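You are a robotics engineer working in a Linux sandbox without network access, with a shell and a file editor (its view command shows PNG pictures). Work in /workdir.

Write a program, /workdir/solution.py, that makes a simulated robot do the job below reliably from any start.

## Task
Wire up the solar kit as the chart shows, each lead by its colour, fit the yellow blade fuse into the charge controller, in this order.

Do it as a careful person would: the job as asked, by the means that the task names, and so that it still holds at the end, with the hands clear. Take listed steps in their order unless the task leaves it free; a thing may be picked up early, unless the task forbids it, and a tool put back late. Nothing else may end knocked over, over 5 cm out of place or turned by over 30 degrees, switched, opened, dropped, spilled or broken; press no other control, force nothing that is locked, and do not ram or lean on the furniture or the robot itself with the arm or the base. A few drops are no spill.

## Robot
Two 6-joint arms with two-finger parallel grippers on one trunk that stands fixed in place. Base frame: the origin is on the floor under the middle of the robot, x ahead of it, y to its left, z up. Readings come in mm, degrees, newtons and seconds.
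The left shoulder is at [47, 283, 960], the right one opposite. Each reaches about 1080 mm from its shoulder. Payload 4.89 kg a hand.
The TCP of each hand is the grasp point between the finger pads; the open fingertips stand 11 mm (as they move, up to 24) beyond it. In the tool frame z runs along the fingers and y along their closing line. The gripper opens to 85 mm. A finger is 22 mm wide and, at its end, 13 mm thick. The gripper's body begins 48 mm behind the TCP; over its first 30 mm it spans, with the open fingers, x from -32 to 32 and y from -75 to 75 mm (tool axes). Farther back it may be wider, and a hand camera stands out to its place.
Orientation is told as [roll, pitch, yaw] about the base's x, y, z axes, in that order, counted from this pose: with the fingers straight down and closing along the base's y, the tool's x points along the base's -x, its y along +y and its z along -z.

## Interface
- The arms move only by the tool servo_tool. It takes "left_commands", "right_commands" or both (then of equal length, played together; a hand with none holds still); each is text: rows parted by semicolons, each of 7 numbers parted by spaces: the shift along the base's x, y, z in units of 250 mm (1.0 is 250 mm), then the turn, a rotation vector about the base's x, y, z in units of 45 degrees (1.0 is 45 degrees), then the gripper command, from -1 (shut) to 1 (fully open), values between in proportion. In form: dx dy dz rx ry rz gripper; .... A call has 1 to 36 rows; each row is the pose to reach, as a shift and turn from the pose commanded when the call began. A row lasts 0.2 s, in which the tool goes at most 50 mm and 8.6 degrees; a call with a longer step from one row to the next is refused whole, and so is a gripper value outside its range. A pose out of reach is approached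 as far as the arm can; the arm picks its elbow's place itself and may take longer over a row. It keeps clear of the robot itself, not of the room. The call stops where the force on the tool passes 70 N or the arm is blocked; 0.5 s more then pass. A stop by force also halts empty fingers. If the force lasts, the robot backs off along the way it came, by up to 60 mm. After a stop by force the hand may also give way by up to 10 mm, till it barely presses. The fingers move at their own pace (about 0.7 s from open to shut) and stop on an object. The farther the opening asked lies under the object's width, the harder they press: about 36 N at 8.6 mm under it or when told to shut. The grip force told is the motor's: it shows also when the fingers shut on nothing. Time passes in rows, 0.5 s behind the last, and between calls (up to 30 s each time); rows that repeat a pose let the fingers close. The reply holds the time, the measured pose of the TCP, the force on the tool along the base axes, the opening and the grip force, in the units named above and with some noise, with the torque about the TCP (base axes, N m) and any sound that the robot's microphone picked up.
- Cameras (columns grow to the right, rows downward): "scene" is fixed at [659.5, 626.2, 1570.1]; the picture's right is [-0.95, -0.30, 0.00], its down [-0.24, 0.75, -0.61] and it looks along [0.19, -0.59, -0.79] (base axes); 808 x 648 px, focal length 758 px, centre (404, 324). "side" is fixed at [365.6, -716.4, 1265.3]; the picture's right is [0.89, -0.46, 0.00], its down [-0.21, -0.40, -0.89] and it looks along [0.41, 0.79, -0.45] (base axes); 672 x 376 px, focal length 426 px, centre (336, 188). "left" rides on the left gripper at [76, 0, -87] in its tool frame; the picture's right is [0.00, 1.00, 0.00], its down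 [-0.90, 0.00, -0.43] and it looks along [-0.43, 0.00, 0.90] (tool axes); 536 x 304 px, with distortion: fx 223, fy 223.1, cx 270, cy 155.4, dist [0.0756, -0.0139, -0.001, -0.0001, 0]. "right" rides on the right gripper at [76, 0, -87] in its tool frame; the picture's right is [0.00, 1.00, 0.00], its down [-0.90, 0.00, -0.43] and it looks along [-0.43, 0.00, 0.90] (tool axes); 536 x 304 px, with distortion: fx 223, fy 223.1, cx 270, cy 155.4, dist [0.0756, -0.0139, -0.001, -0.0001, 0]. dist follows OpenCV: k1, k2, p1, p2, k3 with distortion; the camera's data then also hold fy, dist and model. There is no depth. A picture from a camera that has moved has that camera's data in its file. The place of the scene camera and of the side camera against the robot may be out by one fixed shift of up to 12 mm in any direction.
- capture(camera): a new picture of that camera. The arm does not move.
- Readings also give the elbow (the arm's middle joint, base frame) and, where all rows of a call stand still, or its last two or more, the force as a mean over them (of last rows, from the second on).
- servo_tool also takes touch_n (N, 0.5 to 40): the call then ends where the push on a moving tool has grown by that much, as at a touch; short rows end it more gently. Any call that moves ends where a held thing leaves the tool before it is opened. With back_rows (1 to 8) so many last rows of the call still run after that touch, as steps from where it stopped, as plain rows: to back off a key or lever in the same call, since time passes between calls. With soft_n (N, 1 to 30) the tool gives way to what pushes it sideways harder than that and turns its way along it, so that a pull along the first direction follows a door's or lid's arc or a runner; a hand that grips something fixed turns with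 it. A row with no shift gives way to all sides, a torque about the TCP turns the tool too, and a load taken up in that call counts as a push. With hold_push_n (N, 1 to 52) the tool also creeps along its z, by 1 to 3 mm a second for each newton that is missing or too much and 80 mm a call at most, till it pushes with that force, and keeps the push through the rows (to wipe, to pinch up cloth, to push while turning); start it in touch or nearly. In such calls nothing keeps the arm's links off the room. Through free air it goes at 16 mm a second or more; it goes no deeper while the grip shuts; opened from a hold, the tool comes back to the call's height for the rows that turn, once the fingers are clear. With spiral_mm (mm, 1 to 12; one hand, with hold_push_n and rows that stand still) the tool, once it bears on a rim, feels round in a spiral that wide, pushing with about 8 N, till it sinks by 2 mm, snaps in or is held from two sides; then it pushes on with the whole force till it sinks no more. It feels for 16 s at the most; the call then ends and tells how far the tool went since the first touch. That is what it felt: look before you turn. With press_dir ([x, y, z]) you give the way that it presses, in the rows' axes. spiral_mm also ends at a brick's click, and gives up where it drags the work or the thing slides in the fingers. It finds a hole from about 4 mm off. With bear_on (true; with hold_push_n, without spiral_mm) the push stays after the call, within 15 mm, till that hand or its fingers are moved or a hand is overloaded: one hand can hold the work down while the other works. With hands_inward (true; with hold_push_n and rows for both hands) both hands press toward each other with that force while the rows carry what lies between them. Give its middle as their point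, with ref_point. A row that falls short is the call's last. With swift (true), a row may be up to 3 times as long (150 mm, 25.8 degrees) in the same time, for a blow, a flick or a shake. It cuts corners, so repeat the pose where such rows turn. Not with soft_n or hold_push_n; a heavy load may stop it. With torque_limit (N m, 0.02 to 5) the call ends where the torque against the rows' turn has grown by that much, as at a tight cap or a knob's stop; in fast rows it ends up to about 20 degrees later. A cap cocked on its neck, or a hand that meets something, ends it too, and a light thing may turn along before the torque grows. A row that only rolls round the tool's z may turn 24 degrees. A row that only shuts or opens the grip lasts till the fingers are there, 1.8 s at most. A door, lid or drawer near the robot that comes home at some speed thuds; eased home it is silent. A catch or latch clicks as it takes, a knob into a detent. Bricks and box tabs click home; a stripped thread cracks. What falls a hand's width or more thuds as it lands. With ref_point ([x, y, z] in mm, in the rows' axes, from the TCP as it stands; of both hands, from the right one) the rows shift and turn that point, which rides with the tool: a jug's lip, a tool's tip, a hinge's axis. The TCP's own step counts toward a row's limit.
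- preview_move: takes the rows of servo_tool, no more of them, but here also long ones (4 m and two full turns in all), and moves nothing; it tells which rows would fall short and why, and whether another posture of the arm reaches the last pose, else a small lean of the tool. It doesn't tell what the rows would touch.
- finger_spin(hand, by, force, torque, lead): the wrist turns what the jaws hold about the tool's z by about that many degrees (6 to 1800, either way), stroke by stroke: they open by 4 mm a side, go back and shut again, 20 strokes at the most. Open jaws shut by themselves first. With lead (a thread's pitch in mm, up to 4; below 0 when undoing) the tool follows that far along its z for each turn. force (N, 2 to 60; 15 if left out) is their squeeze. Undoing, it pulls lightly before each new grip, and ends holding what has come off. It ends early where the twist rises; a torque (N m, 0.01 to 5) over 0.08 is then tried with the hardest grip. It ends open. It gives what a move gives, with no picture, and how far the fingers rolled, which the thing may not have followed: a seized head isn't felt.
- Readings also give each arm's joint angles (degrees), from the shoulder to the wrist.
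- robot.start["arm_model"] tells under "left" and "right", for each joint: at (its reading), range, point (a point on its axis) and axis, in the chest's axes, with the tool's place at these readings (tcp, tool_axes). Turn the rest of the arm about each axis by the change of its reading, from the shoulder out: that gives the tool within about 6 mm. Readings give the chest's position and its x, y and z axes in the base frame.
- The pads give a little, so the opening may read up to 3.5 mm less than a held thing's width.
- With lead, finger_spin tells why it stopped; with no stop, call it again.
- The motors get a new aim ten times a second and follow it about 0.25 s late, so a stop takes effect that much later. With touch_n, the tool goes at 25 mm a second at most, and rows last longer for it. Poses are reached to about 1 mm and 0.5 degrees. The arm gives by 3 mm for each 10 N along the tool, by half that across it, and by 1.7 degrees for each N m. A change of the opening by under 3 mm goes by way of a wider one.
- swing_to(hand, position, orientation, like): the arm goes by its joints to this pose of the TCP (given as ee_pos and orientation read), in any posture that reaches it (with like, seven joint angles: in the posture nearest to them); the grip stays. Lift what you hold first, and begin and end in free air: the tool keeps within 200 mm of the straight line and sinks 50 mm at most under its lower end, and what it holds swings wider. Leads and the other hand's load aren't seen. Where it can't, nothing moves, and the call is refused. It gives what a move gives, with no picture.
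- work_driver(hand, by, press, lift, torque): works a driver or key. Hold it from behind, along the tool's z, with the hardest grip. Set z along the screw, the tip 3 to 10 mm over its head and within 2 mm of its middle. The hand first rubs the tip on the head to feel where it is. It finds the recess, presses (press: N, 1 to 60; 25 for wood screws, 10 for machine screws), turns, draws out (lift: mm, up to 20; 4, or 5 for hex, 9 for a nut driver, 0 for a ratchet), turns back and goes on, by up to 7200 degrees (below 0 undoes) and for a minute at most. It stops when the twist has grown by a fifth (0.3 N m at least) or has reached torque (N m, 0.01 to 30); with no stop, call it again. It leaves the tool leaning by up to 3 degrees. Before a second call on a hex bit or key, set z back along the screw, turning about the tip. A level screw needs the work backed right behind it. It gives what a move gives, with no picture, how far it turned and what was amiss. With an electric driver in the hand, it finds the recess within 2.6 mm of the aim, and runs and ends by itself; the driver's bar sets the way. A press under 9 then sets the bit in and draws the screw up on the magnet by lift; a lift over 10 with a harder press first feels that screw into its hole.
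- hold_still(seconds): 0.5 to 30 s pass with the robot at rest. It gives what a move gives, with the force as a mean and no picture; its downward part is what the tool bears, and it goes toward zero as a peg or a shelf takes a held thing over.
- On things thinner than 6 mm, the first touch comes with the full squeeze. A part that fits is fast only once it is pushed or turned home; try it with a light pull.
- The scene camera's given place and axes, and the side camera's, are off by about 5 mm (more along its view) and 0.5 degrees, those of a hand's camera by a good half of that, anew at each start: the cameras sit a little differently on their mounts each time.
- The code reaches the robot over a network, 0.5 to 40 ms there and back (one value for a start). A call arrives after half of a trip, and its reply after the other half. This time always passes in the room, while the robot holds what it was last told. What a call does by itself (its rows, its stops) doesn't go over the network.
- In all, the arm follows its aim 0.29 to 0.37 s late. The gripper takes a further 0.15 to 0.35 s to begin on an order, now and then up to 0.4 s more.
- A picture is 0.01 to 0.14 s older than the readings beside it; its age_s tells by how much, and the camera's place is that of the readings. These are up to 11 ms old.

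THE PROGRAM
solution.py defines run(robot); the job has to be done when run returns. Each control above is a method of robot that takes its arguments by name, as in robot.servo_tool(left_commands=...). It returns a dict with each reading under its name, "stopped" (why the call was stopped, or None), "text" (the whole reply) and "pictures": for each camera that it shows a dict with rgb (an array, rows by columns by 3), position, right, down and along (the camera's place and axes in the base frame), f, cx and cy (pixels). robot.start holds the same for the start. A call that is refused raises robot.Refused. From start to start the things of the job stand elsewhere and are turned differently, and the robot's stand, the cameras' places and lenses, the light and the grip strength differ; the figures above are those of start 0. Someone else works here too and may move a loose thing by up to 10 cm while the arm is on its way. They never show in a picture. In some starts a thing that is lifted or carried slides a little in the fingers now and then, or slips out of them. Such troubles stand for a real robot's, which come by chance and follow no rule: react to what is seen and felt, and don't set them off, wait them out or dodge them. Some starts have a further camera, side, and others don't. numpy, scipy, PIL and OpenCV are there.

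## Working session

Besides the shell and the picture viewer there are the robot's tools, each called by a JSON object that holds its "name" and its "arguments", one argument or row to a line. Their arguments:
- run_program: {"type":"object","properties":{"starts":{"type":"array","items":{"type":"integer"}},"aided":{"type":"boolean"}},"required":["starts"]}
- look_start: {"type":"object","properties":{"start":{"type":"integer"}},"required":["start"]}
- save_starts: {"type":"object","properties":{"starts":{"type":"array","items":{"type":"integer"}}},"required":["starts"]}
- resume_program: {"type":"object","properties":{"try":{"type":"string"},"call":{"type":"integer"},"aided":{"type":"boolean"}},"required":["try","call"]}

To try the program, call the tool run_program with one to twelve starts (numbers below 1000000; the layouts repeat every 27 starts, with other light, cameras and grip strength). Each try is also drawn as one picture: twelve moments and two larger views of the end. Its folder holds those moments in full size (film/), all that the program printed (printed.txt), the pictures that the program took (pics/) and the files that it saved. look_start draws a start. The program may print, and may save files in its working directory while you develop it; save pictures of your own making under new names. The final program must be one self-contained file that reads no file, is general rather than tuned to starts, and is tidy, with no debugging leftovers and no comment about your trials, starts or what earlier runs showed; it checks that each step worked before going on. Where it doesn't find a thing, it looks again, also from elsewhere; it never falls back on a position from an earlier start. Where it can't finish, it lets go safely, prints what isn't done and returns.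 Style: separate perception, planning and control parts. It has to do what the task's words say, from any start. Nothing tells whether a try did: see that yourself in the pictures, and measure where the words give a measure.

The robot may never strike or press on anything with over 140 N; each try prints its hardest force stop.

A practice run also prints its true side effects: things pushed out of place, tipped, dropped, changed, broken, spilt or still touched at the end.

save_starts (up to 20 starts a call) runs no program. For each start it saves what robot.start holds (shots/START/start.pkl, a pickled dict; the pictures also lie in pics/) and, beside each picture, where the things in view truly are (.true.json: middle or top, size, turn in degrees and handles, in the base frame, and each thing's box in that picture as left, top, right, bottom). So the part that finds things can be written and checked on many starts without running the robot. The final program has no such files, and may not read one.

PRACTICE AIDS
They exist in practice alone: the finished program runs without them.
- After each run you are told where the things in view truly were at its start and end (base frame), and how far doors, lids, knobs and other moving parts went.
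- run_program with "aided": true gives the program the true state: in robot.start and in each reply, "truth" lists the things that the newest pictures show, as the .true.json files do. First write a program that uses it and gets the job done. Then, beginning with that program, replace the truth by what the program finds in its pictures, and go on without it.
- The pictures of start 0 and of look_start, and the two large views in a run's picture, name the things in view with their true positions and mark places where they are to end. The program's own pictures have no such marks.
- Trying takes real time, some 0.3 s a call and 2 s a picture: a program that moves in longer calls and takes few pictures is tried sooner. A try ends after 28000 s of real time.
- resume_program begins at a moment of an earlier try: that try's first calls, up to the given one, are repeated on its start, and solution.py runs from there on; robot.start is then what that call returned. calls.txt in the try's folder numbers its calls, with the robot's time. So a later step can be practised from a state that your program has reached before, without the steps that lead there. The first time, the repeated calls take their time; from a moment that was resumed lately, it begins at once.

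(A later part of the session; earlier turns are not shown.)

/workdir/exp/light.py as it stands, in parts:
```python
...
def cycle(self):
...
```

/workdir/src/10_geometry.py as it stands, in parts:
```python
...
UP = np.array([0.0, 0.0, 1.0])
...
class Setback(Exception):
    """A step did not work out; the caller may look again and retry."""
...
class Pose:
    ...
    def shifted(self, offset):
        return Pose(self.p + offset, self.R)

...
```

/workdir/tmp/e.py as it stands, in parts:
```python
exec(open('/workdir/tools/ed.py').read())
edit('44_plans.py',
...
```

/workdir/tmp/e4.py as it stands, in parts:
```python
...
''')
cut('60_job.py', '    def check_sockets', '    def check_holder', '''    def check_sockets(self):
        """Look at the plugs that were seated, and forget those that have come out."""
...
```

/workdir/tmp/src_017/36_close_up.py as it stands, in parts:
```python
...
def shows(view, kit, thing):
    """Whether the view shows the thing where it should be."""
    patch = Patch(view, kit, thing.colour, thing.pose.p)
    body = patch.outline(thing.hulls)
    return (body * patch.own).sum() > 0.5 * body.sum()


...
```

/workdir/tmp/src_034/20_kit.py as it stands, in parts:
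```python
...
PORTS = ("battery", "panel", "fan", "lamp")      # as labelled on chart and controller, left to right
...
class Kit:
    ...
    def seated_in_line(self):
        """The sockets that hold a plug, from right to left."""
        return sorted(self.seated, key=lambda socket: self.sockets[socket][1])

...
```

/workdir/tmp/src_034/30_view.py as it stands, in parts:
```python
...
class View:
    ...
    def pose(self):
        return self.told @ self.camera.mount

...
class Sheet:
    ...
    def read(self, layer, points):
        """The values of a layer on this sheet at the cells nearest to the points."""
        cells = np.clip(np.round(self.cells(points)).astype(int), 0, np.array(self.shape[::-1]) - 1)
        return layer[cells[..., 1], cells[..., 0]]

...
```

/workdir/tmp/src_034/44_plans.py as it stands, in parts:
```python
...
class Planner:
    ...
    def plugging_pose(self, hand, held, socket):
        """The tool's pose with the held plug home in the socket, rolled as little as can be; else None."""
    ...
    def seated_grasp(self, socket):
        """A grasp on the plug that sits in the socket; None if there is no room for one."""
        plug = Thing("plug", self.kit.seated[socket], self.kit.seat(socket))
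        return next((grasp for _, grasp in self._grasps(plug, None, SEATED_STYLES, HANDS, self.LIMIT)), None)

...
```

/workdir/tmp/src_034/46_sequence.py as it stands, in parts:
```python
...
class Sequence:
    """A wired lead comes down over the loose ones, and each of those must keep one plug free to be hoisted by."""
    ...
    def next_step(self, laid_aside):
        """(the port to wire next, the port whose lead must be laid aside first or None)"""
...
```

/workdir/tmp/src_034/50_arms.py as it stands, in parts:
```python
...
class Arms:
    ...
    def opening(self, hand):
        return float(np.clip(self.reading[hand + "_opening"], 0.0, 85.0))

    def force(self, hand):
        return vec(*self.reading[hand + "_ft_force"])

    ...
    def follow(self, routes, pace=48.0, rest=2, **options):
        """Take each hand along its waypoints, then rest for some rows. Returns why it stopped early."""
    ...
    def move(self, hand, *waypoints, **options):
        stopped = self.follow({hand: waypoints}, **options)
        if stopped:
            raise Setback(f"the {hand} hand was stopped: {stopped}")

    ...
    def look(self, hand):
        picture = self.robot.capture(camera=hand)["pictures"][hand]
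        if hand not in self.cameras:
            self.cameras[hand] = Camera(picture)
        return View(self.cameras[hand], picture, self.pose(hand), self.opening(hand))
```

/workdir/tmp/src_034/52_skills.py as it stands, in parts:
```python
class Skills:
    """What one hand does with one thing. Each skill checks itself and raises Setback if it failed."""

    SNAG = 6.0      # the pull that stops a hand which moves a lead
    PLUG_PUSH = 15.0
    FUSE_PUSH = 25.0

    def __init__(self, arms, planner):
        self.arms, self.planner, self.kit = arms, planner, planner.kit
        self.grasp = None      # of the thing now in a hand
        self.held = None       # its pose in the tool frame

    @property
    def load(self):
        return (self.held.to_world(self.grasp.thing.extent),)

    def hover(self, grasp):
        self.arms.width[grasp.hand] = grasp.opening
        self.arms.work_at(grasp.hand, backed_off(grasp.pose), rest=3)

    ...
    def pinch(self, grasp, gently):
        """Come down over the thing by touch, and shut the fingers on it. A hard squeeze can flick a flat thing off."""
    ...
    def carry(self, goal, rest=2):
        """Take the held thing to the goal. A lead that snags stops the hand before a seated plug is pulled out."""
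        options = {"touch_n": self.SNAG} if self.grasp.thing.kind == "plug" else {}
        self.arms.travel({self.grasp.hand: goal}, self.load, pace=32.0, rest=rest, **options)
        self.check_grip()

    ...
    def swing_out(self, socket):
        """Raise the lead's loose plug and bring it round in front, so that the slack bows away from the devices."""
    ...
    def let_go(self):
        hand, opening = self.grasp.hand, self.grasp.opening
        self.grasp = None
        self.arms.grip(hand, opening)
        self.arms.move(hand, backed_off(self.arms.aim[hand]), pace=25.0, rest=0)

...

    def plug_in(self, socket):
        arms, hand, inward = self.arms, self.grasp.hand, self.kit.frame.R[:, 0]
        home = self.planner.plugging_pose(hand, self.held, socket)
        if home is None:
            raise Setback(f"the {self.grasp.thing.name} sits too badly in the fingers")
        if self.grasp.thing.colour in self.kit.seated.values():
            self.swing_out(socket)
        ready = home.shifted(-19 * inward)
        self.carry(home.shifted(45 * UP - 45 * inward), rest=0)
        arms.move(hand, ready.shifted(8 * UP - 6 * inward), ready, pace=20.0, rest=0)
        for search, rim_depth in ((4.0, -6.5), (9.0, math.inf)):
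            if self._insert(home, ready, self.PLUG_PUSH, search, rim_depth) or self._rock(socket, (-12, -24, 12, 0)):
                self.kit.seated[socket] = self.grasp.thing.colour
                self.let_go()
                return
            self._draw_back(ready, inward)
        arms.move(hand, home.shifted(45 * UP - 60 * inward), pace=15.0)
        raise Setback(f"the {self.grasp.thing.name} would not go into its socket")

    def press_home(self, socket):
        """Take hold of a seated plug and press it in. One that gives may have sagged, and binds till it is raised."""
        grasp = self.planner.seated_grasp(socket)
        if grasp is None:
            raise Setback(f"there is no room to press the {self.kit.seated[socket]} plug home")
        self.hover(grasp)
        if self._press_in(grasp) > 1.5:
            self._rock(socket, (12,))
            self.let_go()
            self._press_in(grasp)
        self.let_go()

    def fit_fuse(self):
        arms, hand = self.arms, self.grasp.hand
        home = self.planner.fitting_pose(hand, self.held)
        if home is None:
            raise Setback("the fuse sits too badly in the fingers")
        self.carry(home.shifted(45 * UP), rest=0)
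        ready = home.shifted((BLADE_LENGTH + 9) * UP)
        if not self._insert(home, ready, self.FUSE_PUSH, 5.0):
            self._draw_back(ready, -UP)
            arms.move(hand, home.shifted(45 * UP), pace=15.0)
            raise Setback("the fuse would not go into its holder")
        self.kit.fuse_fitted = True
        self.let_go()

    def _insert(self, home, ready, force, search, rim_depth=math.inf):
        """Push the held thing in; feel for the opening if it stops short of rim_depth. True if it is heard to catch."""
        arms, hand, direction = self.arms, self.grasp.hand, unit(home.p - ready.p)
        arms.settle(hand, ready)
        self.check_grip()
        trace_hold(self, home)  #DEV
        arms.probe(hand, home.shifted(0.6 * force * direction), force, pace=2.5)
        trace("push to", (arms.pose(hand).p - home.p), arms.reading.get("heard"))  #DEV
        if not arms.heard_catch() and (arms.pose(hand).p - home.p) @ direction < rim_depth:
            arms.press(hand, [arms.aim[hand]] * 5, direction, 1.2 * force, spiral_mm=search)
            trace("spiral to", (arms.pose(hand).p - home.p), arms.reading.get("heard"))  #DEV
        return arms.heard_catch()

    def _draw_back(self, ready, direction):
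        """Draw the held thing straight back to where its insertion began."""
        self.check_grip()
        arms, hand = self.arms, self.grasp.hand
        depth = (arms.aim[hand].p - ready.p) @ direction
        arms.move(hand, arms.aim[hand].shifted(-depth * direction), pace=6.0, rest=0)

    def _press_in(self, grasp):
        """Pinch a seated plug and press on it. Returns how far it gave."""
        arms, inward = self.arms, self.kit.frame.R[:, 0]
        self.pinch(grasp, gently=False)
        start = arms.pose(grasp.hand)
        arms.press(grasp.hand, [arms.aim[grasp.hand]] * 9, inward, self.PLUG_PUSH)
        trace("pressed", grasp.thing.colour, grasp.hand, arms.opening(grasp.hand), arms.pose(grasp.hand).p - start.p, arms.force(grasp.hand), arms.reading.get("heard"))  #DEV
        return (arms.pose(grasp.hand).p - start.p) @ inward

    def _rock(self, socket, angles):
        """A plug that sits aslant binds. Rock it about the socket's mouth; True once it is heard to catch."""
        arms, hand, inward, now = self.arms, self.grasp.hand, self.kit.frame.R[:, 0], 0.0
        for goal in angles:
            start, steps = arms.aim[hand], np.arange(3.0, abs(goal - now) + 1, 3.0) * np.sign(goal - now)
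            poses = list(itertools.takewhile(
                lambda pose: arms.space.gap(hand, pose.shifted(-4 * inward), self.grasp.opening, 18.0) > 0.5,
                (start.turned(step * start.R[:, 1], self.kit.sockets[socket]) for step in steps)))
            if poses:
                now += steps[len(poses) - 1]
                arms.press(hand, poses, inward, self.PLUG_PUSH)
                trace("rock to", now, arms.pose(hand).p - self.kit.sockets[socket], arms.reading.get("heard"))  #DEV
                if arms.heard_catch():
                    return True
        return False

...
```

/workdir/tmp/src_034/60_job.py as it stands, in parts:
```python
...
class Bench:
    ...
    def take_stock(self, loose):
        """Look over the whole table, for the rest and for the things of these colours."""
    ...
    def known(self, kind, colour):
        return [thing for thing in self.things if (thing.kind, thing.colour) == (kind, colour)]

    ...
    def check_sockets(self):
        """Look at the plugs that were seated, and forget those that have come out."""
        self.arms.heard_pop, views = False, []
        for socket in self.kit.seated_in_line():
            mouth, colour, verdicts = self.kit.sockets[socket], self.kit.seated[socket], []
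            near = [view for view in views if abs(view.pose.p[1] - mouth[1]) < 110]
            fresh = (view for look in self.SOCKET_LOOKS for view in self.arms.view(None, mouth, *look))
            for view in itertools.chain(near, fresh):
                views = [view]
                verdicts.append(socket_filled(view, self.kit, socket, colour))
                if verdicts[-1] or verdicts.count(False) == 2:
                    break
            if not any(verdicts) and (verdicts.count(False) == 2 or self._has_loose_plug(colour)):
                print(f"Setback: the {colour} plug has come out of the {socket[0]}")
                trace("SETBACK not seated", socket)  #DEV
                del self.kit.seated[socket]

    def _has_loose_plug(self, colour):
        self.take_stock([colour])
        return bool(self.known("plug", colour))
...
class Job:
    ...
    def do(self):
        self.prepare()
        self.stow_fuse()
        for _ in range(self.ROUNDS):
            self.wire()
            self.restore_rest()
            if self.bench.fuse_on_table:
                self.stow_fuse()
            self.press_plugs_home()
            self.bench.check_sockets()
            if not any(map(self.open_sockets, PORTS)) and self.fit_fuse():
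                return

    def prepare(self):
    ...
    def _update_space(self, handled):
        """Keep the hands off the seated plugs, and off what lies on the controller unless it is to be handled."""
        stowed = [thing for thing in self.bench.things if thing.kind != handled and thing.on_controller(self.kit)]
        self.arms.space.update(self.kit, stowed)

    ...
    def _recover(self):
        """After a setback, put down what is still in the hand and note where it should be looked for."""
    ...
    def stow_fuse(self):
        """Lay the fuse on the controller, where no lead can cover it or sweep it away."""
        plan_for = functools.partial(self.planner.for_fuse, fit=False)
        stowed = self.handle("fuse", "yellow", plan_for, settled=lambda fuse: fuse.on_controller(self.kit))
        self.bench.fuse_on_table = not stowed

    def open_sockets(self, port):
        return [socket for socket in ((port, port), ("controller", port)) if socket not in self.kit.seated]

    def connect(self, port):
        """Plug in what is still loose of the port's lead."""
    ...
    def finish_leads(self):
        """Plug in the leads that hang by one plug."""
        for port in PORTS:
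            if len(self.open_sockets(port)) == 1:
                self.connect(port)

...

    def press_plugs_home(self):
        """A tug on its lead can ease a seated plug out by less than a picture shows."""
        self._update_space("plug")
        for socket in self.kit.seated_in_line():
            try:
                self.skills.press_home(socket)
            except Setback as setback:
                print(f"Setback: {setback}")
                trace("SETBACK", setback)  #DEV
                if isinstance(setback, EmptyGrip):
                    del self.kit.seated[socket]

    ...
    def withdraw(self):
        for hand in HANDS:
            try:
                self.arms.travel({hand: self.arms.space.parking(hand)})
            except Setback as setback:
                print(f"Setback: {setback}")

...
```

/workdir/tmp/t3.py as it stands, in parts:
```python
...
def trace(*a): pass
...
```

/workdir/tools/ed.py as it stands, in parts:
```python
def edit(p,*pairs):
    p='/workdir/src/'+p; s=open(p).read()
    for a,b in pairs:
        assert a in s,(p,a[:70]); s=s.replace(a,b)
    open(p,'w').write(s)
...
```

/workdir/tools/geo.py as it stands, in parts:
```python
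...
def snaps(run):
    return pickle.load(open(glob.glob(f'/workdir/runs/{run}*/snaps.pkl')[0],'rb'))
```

```bash
cd /workdir && python3 - <<'E'
exec(open('tools/ed.py').read())
s=open('src/52_skills.py').read()
a=s.index("    def plug_in(self, socket):"); b=s.index("    def fit_fuse(self):")
s=s[:a]+'''    def plug_in(self, socket):
        hand, inward = self.grasp.hand, self.kit.frame.R[:, 0]
        home = self.planner.plugging_pose(hand, self.held, socket)
        if home is None:
            raise Setback(f"the {self.grasp.thing.name} sits too badly in the fingers")
        if self.grasp.thing.colour in self.kit.seated.values():
            self.swing_out(socket)
        ready = home.shifted(-self.PLUG_RUN * inward)
        self.carry(home.shifted(45 * UP - 45 * inward), rest=0)
        self.arms.move(hand, ready.shifted(8 * UP - 6 * inward), ready, pace=20.0, rest=0)
        self._seat(socket, home, ready)

    def make_fast(self, socket):
        """Take hold of a seated plug and press on it. One that gives was not home: draw it out and plug it in anew."""
        arms, inward = self.arms, self.kit.frame.R[:, 0]
        grasp = self.planner.seated_grasp(socket)
        if grasp is None:
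            raise Setback(f"there is no room to try the {self.kit.seated[socket]} plug")
        self.hover(grasp)
        self.pinch(grasp, gently=False)
        start = arms.pose(grasp.hand)
        arms.press(grasp.hand, [arms.aim[grasp.hand]] * 9, inward, self.PLUG_PUSH)
        home = arms.pose(grasp.hand)
        trace("pressed", grasp.thing.colour, grasp.hand, arms.opening(grasp.hand), home.p - start.p, arms.force(grasp.hand), arms.reading.get("heard"))  #DEV
        if (home.p - start.p) @ inward < self.PLAY:
            self.let_go()
            return
        del self.kit.seated[socket]
        ready = home.shifted(-self.PLUG_RUN * inward)
        self._draw_back(ready, inward)
        self._seat(socket, home, ready)

'''+s[b:]
a=s.index("    def _press_in(self, grasp):"); b=s.index("    def _rock(self")
s=s[:a]+s[b:]
s=s.replace('''    def _insert(self, home,''','''    def _seat(self, socket, home, ready):
        """Work the held plug into the socket till it snaps, and let go."""
        inward = self.kit.frame.R[:, 0]
        for search, rim_depth in ((4.0, -6.5), (9.0, math.inf)):
            if self._insert(home, ready, self.PLUG_PUSH, search, rim_depth) or self._rock(socket):
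                self.kit.seated[socket] = self.grasp.thing.colour
                self.let_go()
                return
            self._draw_back(ready, inward)
        self.arms.move(self.grasp.hand, home.shifted(45 * UP - 60 * inward), pace=15.0)
        raise Setback(f"the {self.grasp.thing.name} would not go into its socket")

    def _insert(self, home,''')
s=s.replace("def _rock(self, socket, angles):","def _rock(self, socket):").replace("for goal in angles:","for goal in (-12, -24, 12, 0):")
s=s.replace('''    FUSE_PUSH = 25.0
''','''    FUSE_PUSH = 25.0
    PLUG_RUN = 19.0     # from where a plug is lined up with its socket to where it is home
    PLAY = 1.0      # the most that a plug which is home gives to a push
''')
open('src/52_skills.py','w').write(s)
edit('60_job.py',('''    def press_plugs_home(self):
        """A tug on its lead can ease a seated plug out by less than a picture shows."""
        self._update_space("plug")
        for socket in self.kit.seated_in_line():
            try:
                self.skills.press_home(socket)
''','''    def make_plugs_fast(self):
        """A tug on its lead can ease a seated plug out by less than a picture shows."""
        self._update_space("plug")
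        for socket in self.kit.seated_in_line():
            try:
                self.skills.make_fast(socket)
'''),('''                    del self.kit.seated[socket]

    def restore_rest''','''                    del self.kit.seated[socket]
                self._recover()

    def restore_rest'''),("self.press_plugs_home()","self.make_plugs_fast()"))
E
cat > exp/fast.py <<'E'
def plug_truth(job, socket):
    mouth = job.kit.sockets[socket]
    job.arms.look(job._hand)
    T = [t for t in SPY[0].snaps[-1]['truth'] or [] if 'plug' in t['name']]
    return T and min((np.array(t['centre']) - mouth for t in T), key=np.linalg.norm)
def run(robot):
    job = Job(robot); job.prepare(); job.stow_fuse()
    sk, arms, inward = job.skills, job.arms, job.kit.frame.R[:, 0]
    for _ in range(2):
        ports = [p for p in PORTS if len(job.open_sockets(p)) == 2]
        job.bench.take_stock([job.wiring[p] for p in ports])
        plugs = {port: [plug.pose.p for plug in job.bench.known("plug", job.wiring[port])] for port in ports}
        port, _ = Sequence(job.kit, job.wiring, job.bench.table, plugs).next_step(list(ports))
        job.connect(port)
    sockets = job.kit.seated_in_line()
    eases = [0, 7.5, 8.2, 6.5, 8.5, 4.5, 7.8, 8.0, 7.0, 8.8, 8.3, 7.6]
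    random = np.random.default_rng(int(arms.pose('left').p[0] * 10)); random.shuffle(eases)
    for socket, ease in zip(itertools.cycle(sockets), eases):
        if socket not in job.kit.seated: continue
        try:
            job._update_space('plug')
            grasp = job.planner.seated_grasp(socket); hand = job._hand = grasp.hand
            sk.hover(grasp); sk.pinch(grasp, False)
            arms.follow({hand: [arms.aim[hand].shifted(-ease * inward)]}, pace=3.0); heard = arms.reading.get('heard'); f = arms.force(hand)
            sk.let_go()
            trace('EXP eased', socket, ease, heard, arms.reading.get('heard'), f, plug_truth(job, socket))
            press = arms.press
            def spy(hand, poses, direction, force, **o):
                arms.press = press
                p0 = arms.pose(hand); f0 = arms.force(hand)
                arms.follow({hand: [p0.shifted(-1.2 * inward)]}, pace=2.0, rest=4)
                trace('EXP pull', f0, arms.force(hand), arms.pose(hand).p - p0.p, arms.reading.get('heard'))
                press(hand, [arms.aim[hand]] * 9, direction, force, **o)
            arms.press = spy
            try: sk.make_fast(socket)
            finally: arms.press = press
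            trace('EXP after', plug_truth(job, socket))
        except Setback as e:
            trace('EXP SETBACK', e)
            if isinstance(e, EmptyGrip): job.kit.seated.pop(socket, None)
            job._recover(); job.finish_leads()
    job.withdraw()
E
grep -n "def next_step" -A25 src/46_sequence.py; python3 tools/build.py exp/fast.py
```

```text
14:    def next_step(self, laid_aside):
15-        """(the port to wire next, the port whose lead must be laid aside first or None)"""
16-        ports = [port for port in self.plugs if self.kit.is_wide(port)] or list(self.plugs)
17-        obstacles = {port: [other for other in self._obstacles(port) if other not in laid_aside] for port in ports}
18-
19-        def trouble(port):
20-            tie_break = self._depth(obstacles[port][0]) if obstacles[port] else -self._least_room(port)
21-            return len(obstacles[port]), bool(self._on_top_of(port)), tie_break
22-
23-        port = min(ports, key=trouble)
24-        if not obstacles[port]:
25-            return port, None
26-        obstacle = obstacles[port][0]
27-        return port, next((upper for upper in self._on_top_of(obstacle) if upper not in laid_aside), obstacle)
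28-
29-    def _on_top_of(self, port):
30-        return [other for other in self.plugs if self.table.lies_on(self.wiring[other], self.wiring[port])]
31-
32-    def _room(self, port, other):
33-        """The room around the other lead's freest plug once the port's lead is wired."""
34-        return max((min(self.kit.clearance(port, point), -self.kit.frame.to_local(point)[0])
35-                    for point in self.plugs[other]), default=math.inf)
36-
37-    def _least_room(self, port):
38-        return min((self._room(port, other) for other in self.plugs if other != port), default=0.0)
39-
2648 lines
```

{"name": "run_program", "arguments": {
  "starts": [3001,3005,3010,3002],
  "aided": true
}}

```text
start 3001: the program ran to its end; ended at 1618 s after 655 calls; force stops 0; side effects: none; picture: runs/035_start3001/film.png
truly, at the start (base frame, mm): yellow kit lead middle [610.0, -372.0, 743.0]; yellow barrel plug middle [659.0, -218.0, 747.0], turned 13.0 degrees; yellow barrel plug middle [699.0, -237.0, 747.0], turned 9.0 degrees; red kit lead middle [843.0, -405.0, 743.0]; red barrel plug middle [825.0, -244.0, 747.0], turned 116.0 degrees; red barrel plug middle [869.0, -245.0, 747.0], turned 65.0 degrees; white kit lead middle [777.0, 276.0, 743.0]; white barrel plug middle [751.0, 116.0, 747.0], turned 95.0 degrees; white barrel plug middle [795.0, 115.0, 747.0], turned 75.0 degrees; blue kit lead middle [762.0, 131.0, 743.0]; blue barrel plug middle [826.0, -4.0, 747.0], turned 113.0 degrees; blue barrel plug middle [868.0, 9.0, 747.0], turned 117.0 degrees; yellow blade fuse middle [809.0, -137.0, 744.0], turned 155.0 degrees; charge controller middle [941.0, -50.0, 779.0], turned -90.0 degrees; fuse rest middle [738.0, -58.0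, 748.0], turned -98.0 degrees
truly, at the end (base frame, mm): yellow kit lead middle [760.0, 152.0, 755.0]; yellow barrel plug middle [865.0, -26.0, 775.0], turned 91.0 degrees; yellow barrel plug middle [866.0, 335.0, 775.0], turned -2.0 degrees; red kit lead middle [843.0, -405.0, 743.0]; red barrel plug middle [825.0, -244.0, 747.0], turned 111.0 degrees; red barrel plug middle [869.0, -245.0, 747.0], turned 68.0 degrees; white kit lead middle [723.0, 269.0, 743.0]; white barrel plug middle [752.0, 116.0, 747.0], turned 12.0 degrees; white barrel plug middle [793.0, 121.0, 747.0], turned 132.0 degrees; blue kit lead middle [767.0, -279.0, 750.0]; blue barrel plug middle [864.0, -75.0, 774.0], turned 155.0 degrees; blue barrel plug middle [864.0, -426.0, 774.0], turned 134.0 degrees; yellow blade fuse middle [913.0, 11.0, 810.0], turned -50.0 degrees; charge controller middle [941.0, -50.0, 779.0], turned -90.0 degrees
Setback: the fingers missed the yellow plug
Setback: the yellow plug would not go into its socket
real 2634 s, cpu 187 s, 404 MB, 117 pics

start 3005: the program ran to its end; ended at 1519 s after 606 calls; force stops 0; side effects: none; picture: runs/035_start3005/film.png
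truly, at the start (base frame, mm): yellow kit lead middle [727.0, -319.0, 743.0]; yellow barrel plug middle [666.0, -169.0, 747.0], turned 105.0 degrees; yellow barrel plug middle [708.0, -158.0, 747.0], turned 90.0 degrees; red kit lead middle [869.0, -214.0, 776.0]; red barrel plug middle [804.0, -88.0, 747.0], turned 176.0 degrees; red barrel plug middle [841.0, -64.0, 747.0], turned 125.0 degrees; white kit lead middle [573.0, 298.0, 737.0]; white barrel plug middle [623.0, 143.0, 747.0], turned -137.0 degrees; white barrel plug middle [662.0, 163.0, 747.0], turned -164.0 degrees; blue kit lead middle [700.0, 259.0, 743.0]; blue barrel plug middle [768.0, 111.0, 747.0], turned 139.0 degrees; blue barrel plug middle [805.0, 135.0, 747.0], turned 119.0 degrees; yellow blade fuse middle [625.0, 25.0, 744.0], turned 70.0 degrees; charge controller middle [941.0, 0.0, 779.0], turned -90.0 degrees; fuse rest middle [720.0, 6.0, 748.0], turned -109.0 degrees
truly, at the end (base frame, mm): yellow kit lead middle [754.0, 198.0, 753.0]; yellow barrel plug middle [866.0, 25.0, 775.0], turned 155.0 degrees; yellow barrel plug middle [866.0, 385.0, 775.0], turned -128.0 degrees; red kit lead middle [869.0, -214.0, 776.0]; red barrel plug middle [804.0, -88.0, 747.0], turned 176.0 degrees; red barrel plug middle [841.0, -64.0, 747.0], turned 125.0 degrees; white kit lead middle [573.0, 298.0, 737.0]; white barrel plug middle [623.0, 143.0, 747.0], turned -137.0 degrees; white barrel plug middle [662.0, 163.0, 747.0], turned -115.0 degrees; blue kit lead middle [754.0, -212.0, 752.0]; blue barrel plug middle [864.0, -25.0, 773.0], turned 171.0 degrees; blue barrel plug middle [865.0, -375.0, 775.0], turned 166.0 degrees; yellow blade fuse middle [913.0, -54.0, 810.0], turned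 -50.0 degrees; charge controller middle [941.0, 0.0, 779.0], turned -90.0 degrees
real 2470 s, cpu 160 s, 394 MB, 102 pics

start 3010: the program ran to its end; ended at 1558 s after 618 calls; force stops 0; side effects: none; picture: runs/035_start3010/film.png
truly, at the start (base frame, mm): yellow kit lead middle [591.0, -203.0, 741.0]; yellow barrel plug middle [643.0, -49.0, 747.0], turned -24.0 degrees; yellow barrel plug middle [682.0, -69.0, 747.0], turned -14.0 degrees; red kit lead middle [798.0, -206.0, 743.0]; red barrel plug middle [779.0, -45.0, 747.0], turned 117.0 degrees; red barrel plug middle [823.0, -46.0, 747.0], turned 66.0 degrees; white kit lead middle [598.0, 291.0, 742.0]; white barrel plug middle [625.0, 131.0, 747.0], turned 162.0 degrees; white barrel plug middle [667.0, 144.0, 747.0], turned 159.0 degrees; blue kit lead middle [801.0, 399.0, 743.0]; blue barrel plug middle [761.0, 258.0, 747.0], turned 56.0 degrees; blue barrel plug middle [798.0, 235.0, 747.0], turned 61.0 degrees; yellow blade fuse middle [846.0, 107.0, 744.0], turned 42.0 degrees; charge controller middle [941.0, 100.0, 779.0], turned -90.0 degrees
truly, at the end (base frame, mm): yellow kit lead middle [734.0, 304.0, 756.0]; yellow barrel plug middle [866.0, 125.0, 775.0], turned -150.0 degrees; yellow barrel plug middle [866.0, 485.0, 775.0], turned -93.0 degrees; red kit lead middle [798.0, -206.0, 743.0]; red barrel plug middle [779.0, -45.0, 747.0], turned 106.0 degrees; red barrel plug middle [823.0, -46.0, 747.0], turned 79.0 degrees; white kit lead middle [586.0, 287.0, 741.0]; white barrel plug middle [625.0, 131.0, 747.0], turned -166.0 degrees; white barrel plug middle [666.0, 145.0, 747.0], turned -168.0 degrees; blue kit lead middle [733.0, -92.0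, 753.0]; blue barrel plug middle [866.0, 75.0, 775.0], turned 54.0 degrees; blue barrel plug middle [865.0, -275.0, 776.0], turned -172.0 degrees; yellow blade fuse middle [914.0, 162.0, 810.0], turned -49.0 degrees; charge controller middle [941.0, 100.0, 779.0], turned -90.0 degrees
Setback: the fingers met something above the blue plug
Setback: the fingers met something above the blue plug
Setback: the yellow plug would not go into its socket
real 2495 s, cpu 175 s, 395 MB, 110 pics

start 3002: the program ran to its end; ended at 1393 s after 562 calls; force stops 0; side effects: none; picture: runs/035_start3002/film.png
truly, at the start (base frame, mm): yellow kit lead middle [724.0, -325.0, 744.0]; yellow barrel plug middle [640.0, -185.0, 747.0], turned -60.0 degrees; yellow barrel plug middle [683.0, -169.0, 747.0], turned -66.0 degrees; red kit lead middle [731.0, -271.0, 744.0]; red barrel plug middle [795.0, -122.0, 747.0], turned 20.0 degrees; red barrel plug middle [833.0, -145.0, 747.0], turned 0.0 degrees; white kit lead middle [615.0, 179.0, 743.0]; white barrel plug middle [638.0, 18.0, 747.0], turned 116.0 degrees; white barrel plug middle [680.0, 30.0, 747.0], turned 103.0 degrees; blue kit lead middle [790.0, 364.0, 743.0]; blue barrel plug middle [790.0, 215.0, 747.0], turned 75.0 degrees; blue barrel plug middle [832.0, 205.0, 747.0], turned 78.0 degrees; yellow blade fuse middle [802.0, 100.0, 744.0], turned 35.0 degrees; charge controller middle [941.0, 0.0, 779.0], turned -90.0 degrees; fuse rest middle [755.0, 7.0, 748.0], turned -100.0 degrees
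truly, at the end (base frame, mm): yellow kit lead middle [761.0, 202.0, 753.0]; yellow barrel plug middle [866.0, 25.0, 775.0], turned 84.0 degrees; yellow barrel plug middle [866.0, 385.0, 775.0], turned 81.0 degrees; red kit lead middle [715.0, -260.0, 743.0]; red barrel plug middle [795.0, -122.0, 747.0], turned 80.0 degrees; red barrel plug middle [832.0, -145.0, 747.0], turned 31.0 degrees; white kit lead middle [614.0, 178.0, 743.0]; white barrel plug middle [638.0, 18.0, 747.0], turned 113.0 degrees; white barrel plug middle [680.0, 30.0, 747.0], turned 148.0 degrees; blue kit lead middle [756.0, -207.0, 751.0]; blue barrel plug middle [866.0, -25.0, 775.0], turned 106.0 degrees; blue barrel plug middle [865.0, -376.0, 774.0], turned 156.0 degrees; yellow blade fuse middle [912.0, 61.0, 810.0], turned -49.0 degrees; charge controller middle [941.0, 0.0, 779.0], turned -90.0 degrees
real 2281 s, cpu 165 s, 394 MB, 99 pics
```

```bash
cd /workdir; for s in 3001 3005 3010 3002; do echo == $s; grep "EXP\|pressed\|rock to\|SETBACK\|push to\|spiral to" runs/035_start$s/trace.txt | awk '/EXP eased/{f=1} f' | sed 's/^ *//; s/controller/ctl/; s/\[ */[/g; s/  */ /g' | awk '/^EXP eased/{printf "\n"} {printf "%s | ", $0}' | sed 's/EXP //g; s/None/-/g; s/rock to \([-0-9.]*\) \[[^]]*\]/r\1/g; s/pressed [a-z]* [a-z]* [0-9.]* /P/g' | cut -c1-420; echo; done
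```

```text
== 3001

eased ('fan', 'fan') 8.5 pop - [-1.1 -0.9 -0.5] [-24.2 -4.9 -28.1] | SETBACK the fingers missed the blue plug | push to [1.9 -0.2 -0.1] snap | 
eased ('ctl', 'fan') 8.8 pop - [0.3 2.4 1.2] [-21.3 0.3 -5.3] | pull [-0.7 -1.8 0.6] [0.5 -2.7 2.2] [-1.2 -0.1 0.1] - | P[3.3 0. 0.4] [-14.5 -5.2 5.2] - | push to [0.6 -0.1 0.3] - | r-12.0 - | r-18.0 - | r12.0 - | r0.0 snap | after [-14.3 0.3 -1.3] | 
eased ('ctl', 'panel') 4.5 - - [8.5 2.4 0.6] [-16.2 0.3 -1.3] | pull [0.2 0.1 0.9] [4.1 0.2 0. ] [0. 0.1 0. ] - | P[3.2 0.3 0.3] [-17.2 -4.6 1.1] - | push to [0. -0.1 0.2] snap | after [-13.2 0.3 -0.3] | 
eased ('panel', 'panel') 7.0 - - [2.7 -1.1 -0.1] [-19.5 -3.6 -7.7] | SETBACK the fingers missed the yellow plug | SETBACK the fingers missed the yellow plug | push to [-6.9 0.2 0.8] - | spiral to [-3.2 0.7 -5.6] - | r-3.0 - | r12.0 - | r0.0 - | push to [-7.3 -0.7 -0.7] - | spiral to [-3.7 -1.1 -5. ] - | r-3.0 - | r12.0 - | r0.0 - | SETBACK the yellow plug would not go into its socket | push to [1.3 -0.2 -1.1] snap | 
eased ('fan', 'fan') 8.3 pop - [0.5 2. 3. ] [-24.2 -11.9 -27.1] | SETBACK the fingers missed the blue plug | push to [2.2 -0.4 0.1] snap | 
eased ('ctl', 'fan') 0 - - [-0.1 -0.7 -0.7] [-14.3 0.3 -1.3] | pull [-0.3 0.9 0. ] [3.5 1.5 -0.2] [0. 0. -0.1] - | P[1.2 0.2 0.4] [-12.8 -0.4 3.9] - | push to [0.3 0.3 0.5] snap | after [-13.3 0.3 -1.3] | 
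eased ('ctl', 'panel') 7.8 pop - [0.4 1.3 -0.5] [-21.2 2.3 -5.3] | pull [-0.5 0.4 0.1] [0.5 -0.1 0.5] [-1.1 -0.4 -0.3] - | P[3.7 -0.2 0.4] [-12.5 -0.1 3.2] - | push to [0.4 0.2 0.4] - | r-12.0 - | r-21.0 - | r12.0 - | r0.0 snap | after [-15.2 0.3 -2.3] | 
eased ('panel', 'panel') 8.0 pop - [0.3 -2.7 -0.7] [-19.5 -1.6 -11.7] | SETBACK the fingers missed the yellow plug | push to [1.2 -0.1 -0.6] snap | 
eased ('fan', 'fan') 8.2 pop - [0.6 -2. 0.5] [-22.2 -1.9 -6.1] | pull [0.5 -0.7 0.5] [0.1 0.9 0.8] [-1. -0.4 -0.1] - | P[3.6 0. 0.7] [-13.9 0.1 2.5] - | push to [0.6 -0.1 0.2] - | r-12.0 - | r-18.0 - | r12.0 - | r0.0 - | push to [0.5 0.2 0.1] - | spiral to [2.5 0.4 1.8] - | r-12.0 - | r-21.0 - | r12.0 - | r0.0 snap | after [-15.2 -0.9 -1.1] | 
eased ('ctl', 'fan') 7.5 pop - [-0.6 3.6 0.2] [-21.3 0.3 -5.3] | pull [-0.8 -1.6 -0.9] [0.2 0.5 -0.6] [-1.2 0.2 0.5] - | P[3.3 0.3 0.8] [-13.4 -2.8 4.7] - | push to [0.6 -0.2 0. ] - | r-12.0 - | r-18.0 - | r12.0 - | r0.0 snap | after [-15.3 0.3 -1.3] | 
eased ('ctl', 'panel') 6.5 pop - [-0.2 0.8 -0.4] [-21.2 1.3 -8.3] | pull [0.6 -1.2 -0.2] [0.3 0.2 -0.7] [-2. -0.5 -1.3] - | P[2.7 0.3 0.2] [-14.3 -2.9 3.3] - | push to [0.6 -0.6 0.4] - | r-12.0 - | r-15.0 - | r12.0 - | r0.0 - | push to [-0.1 0. 0.1] - | spiral to [5.4 -1.1 5. ] - | r-12.0 - | r-24.0 - | r12.0 - | r0.0 snap | after [-14.2 -0.7 -0.3] | 
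eased ('panel', 'panel') 7.6 pop - [-0.6 -0.7 -0.2] [-21.5 -0.6 -28.7] | SETBACK the fingers missed the yellow plug | push to [1.3 0. -0.7] snap | 

== 3005

eased ('fan', 'fan') 8.2 pop - [-0.3 -0.7 0.5] [-24. -4.8 -28.4] | SETBACK the fingers missed the blue plug | push to [2.7 0.1 -0.7] snap | 
eased ('ctl', 'fan') 8.3 pop - [-0.2 -3. 0.9] [-21.8 -0.1 -7.1] | pull [0.5 -2.1 0. ] [-0.5 0. -0.2] [-1.2 1.1 -0.2] - | P[2.8 0. 0.3] [-12.1 -4.2 2.1] - | push to [0. -0.1 0.3] - | r-12.0 - | r-21.0 - | r12.0 - | r0.0 - | push to [0.6 -0.3 0.4] - | spiral to [2.9 -1.3 4.6] - | r-12.0 - | r-24.0 - | r12.0 - | r0.0 - | SETBACK the blue plug would not go into its socket | push to [-0.1 -0.6 -0.4] snap | 
eased ('ctl', 'panel') 6.5 - - [7.7 -2.1 -0.1] [-17.8 -0.1 -0.1] | pull [-0.4 -0.6 1.3] [2.9 0. 0.5] [-0.1 0. -0.1] - | P[3.9 -0.6 0.5] [-15.6 3.2 2.1] - | push to [-0.1 0. 0.1] snap | after [-13.8 -0.1 -0.1] | 
eased ('panel', 'panel') 4.5 - - [8. -0.2 -4.7] [-16.1 -0.1 -0.3] | pull [-0.4 -2.7 0.6] [5.4 -2.7 -2. ] [0. -0.1 0. ] - | P[2.7 -0.3 0.1] [-14.9 -2.8 0.5] - | push to [0. -0.2 0.4] snap | after [-14.1 -0.1 -0.3] | 
eased ('fan', 'fan') 8.5 pop - [0. -0.1 0.6] [-21. -0.8 -7.4] | pull [-0.6 -0.5 -0.1] [0.1 -2.7 -0.9] [-0.2 0.2 0. ] - | P[2.6 -0.2 0.6] [-16.3 -1.9 4.3] - | push to [0.6 -0.1 0.4] - | r-12.0 - | r-18.0 - | r12.0 - | r0.0 - | push to [1.1 0.1 0.2] - | spiral to [5.9 -0.7 5.3] - | r-12.0 - | r-24.0 - | r12.0 - | r0.0 - | SETBACK the blue plug would not go into its socket | push to [0.7 -0.3 -0.2] snap | 
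eased ('ctl', 'fan') 7.6 - - [2.6 -1.9 1.3] [-20.8 -0.1 -2.1] | pull [0.5 -1. 0.9] [-0.1 -0.8 2.6] [-2. 0. 0.] pop | P[4.7 0. 0.4] [-10.5 -2.7 3.6] snap | push to [1.6 -0.1 0.6] snap | after [-14.8 -0.1 -1.1] | 
eased ('ctl', 'panel') 7.5 - - [3.9 -1.2 -0.2] [-20.8 -0.1 -2.1] | pull [-1.2 -1.2 -0.2] [2.2 -0.3 -0.6] [-0.1 0. 0. ] - | P[6.1 -0.3 0.7] [-14.5 0.7 2.2] - | push to [0.4 -0.2 0.5] snap | after [-14.8 -0.1 -1.1] | 
eased ('panel', 'panel') 0 - - [-0.9 -2.4 0.8] [-14.1 -0.1 -0.3] | pull [-0.3 0.3 0.9] [2.6 0.7 1.2] [0. 0. -0.1] - | P[0.6 -0.2 0.1] [-15.6 2.6 2.4] - | after [-14.1 -0.1 -0.3] | 
eased ('fan', 'fan') 8.8 pop - [-0.2 0.8 0.2] [-24. -8.8 -28.4] | SETBACK the fingers missed the blue plug | push to [2.6 -0.1 -0.9] snap | 
eased ('ctl', 'fan') 8.0 pop - [0.5 -1.4 0.8] [-21.8 -0.1 -8.1] | pull [0.1 0. -0.2] [0. -0.6 -0.2] [-1. -0.3 0. ] - | P[2.5 -0.1 0.4] [-14.1 -3.2 2.6] - | push to [0.2 0.1 0.4] - | r-12.0 - | r-18.0 - | r12.0 - | r0.0 - | push to [0.6 0. 0.2] - | spiral to [2.6 -0.4 2.6] - | r-12.0 - | r-24.0 - | r12.0 - | r0.0 snap | after [-15.8 -0.1 -2.1] | 
eased ('ctl', 'panel') 7.8 pop - [0.1 0. 0.3] [-21.8 -1.1 -8.1] | pull [-0.5 -0.6 -0.1] [0.8 -1. 0. ] [-1.2 -0.2 0.1] - | P[2.4 0. 0.7] [-16.5 1.1 2.1] - | push to [0.4 -0.3 0.3] - | r-12.0 - | r-21.0 - | r12.0 - | r0.0 - | push to [1.2 -0.4 0.5] - | spiral to [5.8 -0.8 4. ] - | r-12.0 - | r-24.0 - | r12.0 - | r0.0 - | SETBACK the yellow plug would not go into its socket | push to [0. -0.4 -0.4] snap | 
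eased ('panel', 'panel') 7.0 - - [3. -1.4 0.6] [-20.1 -0.1 -0.3] | pull [0.1 -0.9 0.4] [3.3 -0.4 -0.2] [-0.1 -0.1 -0.1] - | P[5.9 -0.5 0.3] [-13.3 -2. 1.8] - | push to [0.2 -0.3 0.1] snap | after [-14.1 -0.1 -0.3] | 

== 3010

eased ('fan', 'fan') 7.8 pop - [1.3 -2.1 0.6] [-25.7 -11.8 -26.4] | SETBACK the fingers missed the blue plug | push to [0.9 -0.2 -2.4] snap | 
eased ('ctl', 'fan') 8.8 pop - [-0.7 0. -1.3] [-24.5 13.1 -26.5] | SETBACK the fingers missed the blue plug | push to [-9.2 -0. -0.9] - | spiral to [1. -0.1 -1.6] snap | 
eased ('ctl', 'panel') 7.5 pop - [1.1 -2.2 -0.1] [-24.6 -13.9 -28.5] | SETBACK the fingers missed the yellow plug | push to [0.3 -0.2 -0.3] snap | 
eased ('panel', 'panel') 8.5 pop - [0. -1.6 -0.2] [-23.4 2.3 -28.8] | SETBACK the fingers missed the yellow plug | push to [0.7 0.1 -0.9] snap | 
eased ('fan', 'fan') 8.3 pop - [-0.5 -0.2 0.2] [-21.7 3.2 -9.4] | pull [0.7 0.1 -0.5] [-0.7 2.2 0. ] [0.4 -0.2 0. ] - | P[2.5 0.1 0.5] [-15.4 0. 3.4] - | push to [0.5 -0.1 -0.2] - | r-12.0 - | r-21.0 - | r12.0 - | r0.0 - | push to [0.3 0. 0. ] - | spiral to [6. 0.4 4.7] - | r-12.0 - | r-24.0 - | r12.0 - | r0.0 snap | after [-15.7 0.2 -2.4] | 
eased ('ctl', 'fan') 6.5 - - [2.2 -0.5 0.6] [-20.5 -0.9 -3.5] | pull [0.7 0.3 0.2] [-1.5 -0.2 0. ] [-1.5 -0.1 0.2] pop | P[2.4 0.1 0.4] [-13.4 2.4 2.5] - | push to [2.7 -0.1 0.2] snap | after [-15.5 0.1 -2.5] | 
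eased ('ctl', 'panel') 4.5 - - [7.6 0.5 0.8] [-15.6 -0.9 -0.5] | pull [-0.6 -0.2 0.5] [0.2 -0.2 0.1] [0. 0. 0.] - | P[2.2 -0.3 0.5] [-14.8 0. 2.8] - | push to [0.1 0. 0.1] snap | after [-13.6 0.1 -0.5] | 
eased ('panel', 'panel') 0 - - [-0.2 0.9 0.1] [-13.4 0.3 -1.8] | pull [-0.5 -0.1 0.1] [3.9 -0.5 0.7] [-0.1 0. 0. ] - | P[0.4 -0.1 0.5] [-11.9 -0.7 0.9] - | after [-13.4 0.3 -0.8] | 
eased ('fan', 'fan') 7.6 pop - [-0.5 -0.1 0.6] [-22.7 -6.8 -27.4] | SETBACK the fingers missed the blue plug | push to [0.3 -0.1 -0.4] snap | 
eased ('ctl', 'fan') 8.0 pop - [0.1 0. -0.1] [-31.5 20.1 -28.5] | SETBACK the fingers missed the blue plug | SETBACK the fingers met something above the blue plug | SETBACK the fingers met something above the blue plug | push to [0.3 -0.4 -0.9] snap | 
eased ('ctl', 'panel') 8.2 pop - [1.5 -0.1 0.4] [-19.6 4.1 -11.5] | SETBACK the fingers missed the yellow plug | push to [-3.9 -0.2 0.3] - | r-12.0 - | r-18.0 - | r12.0 - | r0.0 - | push to [-4.2 0.8 -0.4] - | spiral to [-4. -0.4 6.1] - | r-12.0 - | r-24.0 - | r12.0 - | r0.0 - | SETBACK the yellow plug would not go into its socket | push to [0.3 -0.2 -1.7] snap | 
eased ('panel', 'panel') 7.0 - - [3. -0.2 -0.2] [-19.4 -0.7 -0.8] | pull [-0.3 2.2 0.6] [0.3 3.4 0. ] [-1.5 0.2 -0.2] pop | P[6.4 0.2 0.4] [-9.9 3.3 1.9] snap | push to [0.3 0.1 0.2] snap | after [-13.4 0.3 -0.8] | 

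== 3002

eased ('fan', 'fan') 8.5 pop - [0.8 -1.8 0.2] [-24.7 -18.4 -27.6] | SETBACK the fingers missed the blue plug | push to [0.7 0.3 0.4] snap | 
eased ('ctl', 'fan') 8.8 pop - [-0.4 0. 2.9] [-22.3 -0.4 -3. ] | pull [0.4 -0.2 0.2] [-0.1 -3.4 0.1] [-0.4 0.3 0. ] - | P[4.8 0. 0.6] [-13.1 -4.4 1.2] - | push to [2. -0.2 0.2] - | r-12.0 - | r-24.0 - | r12.0 snap | after [-15.3 -0.4 -0. ] | 
eased ('ctl', 'panel') 4.5 - - [7.8 -0.4 0.3] [-15.1 -0.4 -0. ] | pull [-0.3 0.5 -0.5] [6.5 -0.4 -2.4] [-0.1 0. -0.1] - | P[2.2 -0.4 0.2] [-15.5 3.2 1.7] - | push to [-0.3 0.1 -0.7] snap | after [-13.1 0.6 -0. ] | 
eased ('panel', 'panel') 7.0 pop - [-0.2 3. -0.4] [-19.5 -6.1 -7. ] | SETBACK the fingers missed the yellow plug | push to [1.7 0.3 -0.5] snap | 
eased ('fan', 'fan') 8.3 - - [3.2 2. 0.4] [-20.7 -0.4 0.4] | pull [0.2 1.2 0.2] [3.2 2.5 0.3] [0. 0. -0.1] - | P[6.7 0. 0.2] [-13.7 1.9 2.5] - | push to [0.1 0.1 0.1] snap | after [-13.7 0.6 0.4] | 
eased ('ctl', 'fan') 0 - - [-0.7 2.7 -0.6] [-15.3 -0.4 -0. ] | pull [-0.3 0.1 0.5] [4.5 -0.3 2.4] [-0.1 0. -0.3] - | P[2.2 0. -0.3] [-16.2 -2.8 6.7] - | push to [0.2 0.3 0.2] snap | after [-13.3 0.6 -0. ] | 
eased ('ctl', 'panel') 7.8 pop - [0.4 2.6 0.6] [-20.1 -7.4 -28. ] | SETBACK the fingers missed the yellow plug | push to [-0.2 0.2 0.5] snap | 
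eased ('panel', 'panel') 8.0 - - [2.5 1.9 0.6] [-19.5 -0.1 -0. ] | pull [1.5 2.4 0.7] [0. 1.5 -2.1] [0.1 0.2 0.1] - | P[7.2 0. 0.3] [-11. 0.3 -0.9] - | push to [0. 0.1 0.1] snap | after [-12.5 0.9 -0. ] | 
eased ('fan', 'fan') 8.2 pop - [0.6 -1.6 0.2] [-21.7 -0.4 -5.6] | pull [1. -1.4 0.4] [-0.5 0.8 0.2] [-1.9 0.3 0.9] - | P[3.4 0.1 0.4] [-13.9 -2.8 1.9] - | push to [0.7 0. 0.7] - | r-12.0 - | r-18.0 - | r12.0 - | r0.0 - | push to [0.5 -0.2 0.5] - | spiral to [8.2 -0.7 5.2] snap | after [-14.7 -0.4 -0.6] | 
eased ('ctl', 'fan') 7.5 - - [3. -0.9 -0.6] [-20.3 0.6 -0. ] | pull [0.1 -0.3 -0.2] [1.3 -1.7 1.8] [-0.1 0. -0.2] - | P[6.3 -0.2 0.2] [-13.6 -4.2 3.4] - | push to [0.2 -0.1 0. ] snap | after [-13.3 0.6 -0. ] | 
eased ('ctl', 'panel') 6.5 - - [8.3 0.6 0. ] [-17.1 -0.4 -0. ] | pull [0.3 2.2 0.3] [3. 1.5 0. ] [0. 0. -0.1] - | P[3.6 -0.1 0.1] [-14.4 5. 2. ] - | push to [0.1 0.1 0.3] snap | after [-13.1 -0.4 -0. ] | 
eased ('panel', 'panel') 7.6 pop - [0.5 -0.3 -0.5] [-20.5 -2.1 -7. ] | pull [0.4 2.5 0.7] [-0.5 -0.7 0.6] [-1. -0.6 0.1] - | P[3.3 0.1 0.6] [-13. 2.1 1.9] - | push to [0.2 0.1 0. ] - | r-12.0 - | r-21.0 - | r12.0 - | r0.0 - | push to [0.1 0.1 0.1] - | spiral to [1.5 0.2 2. ] - | r-12.0 - | r-24.0 - | r12.0 - | r0.0 - | SETBACK the yellow plug would not go into its socket | push to [0.7 0.5 -0.4] snap | 
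```

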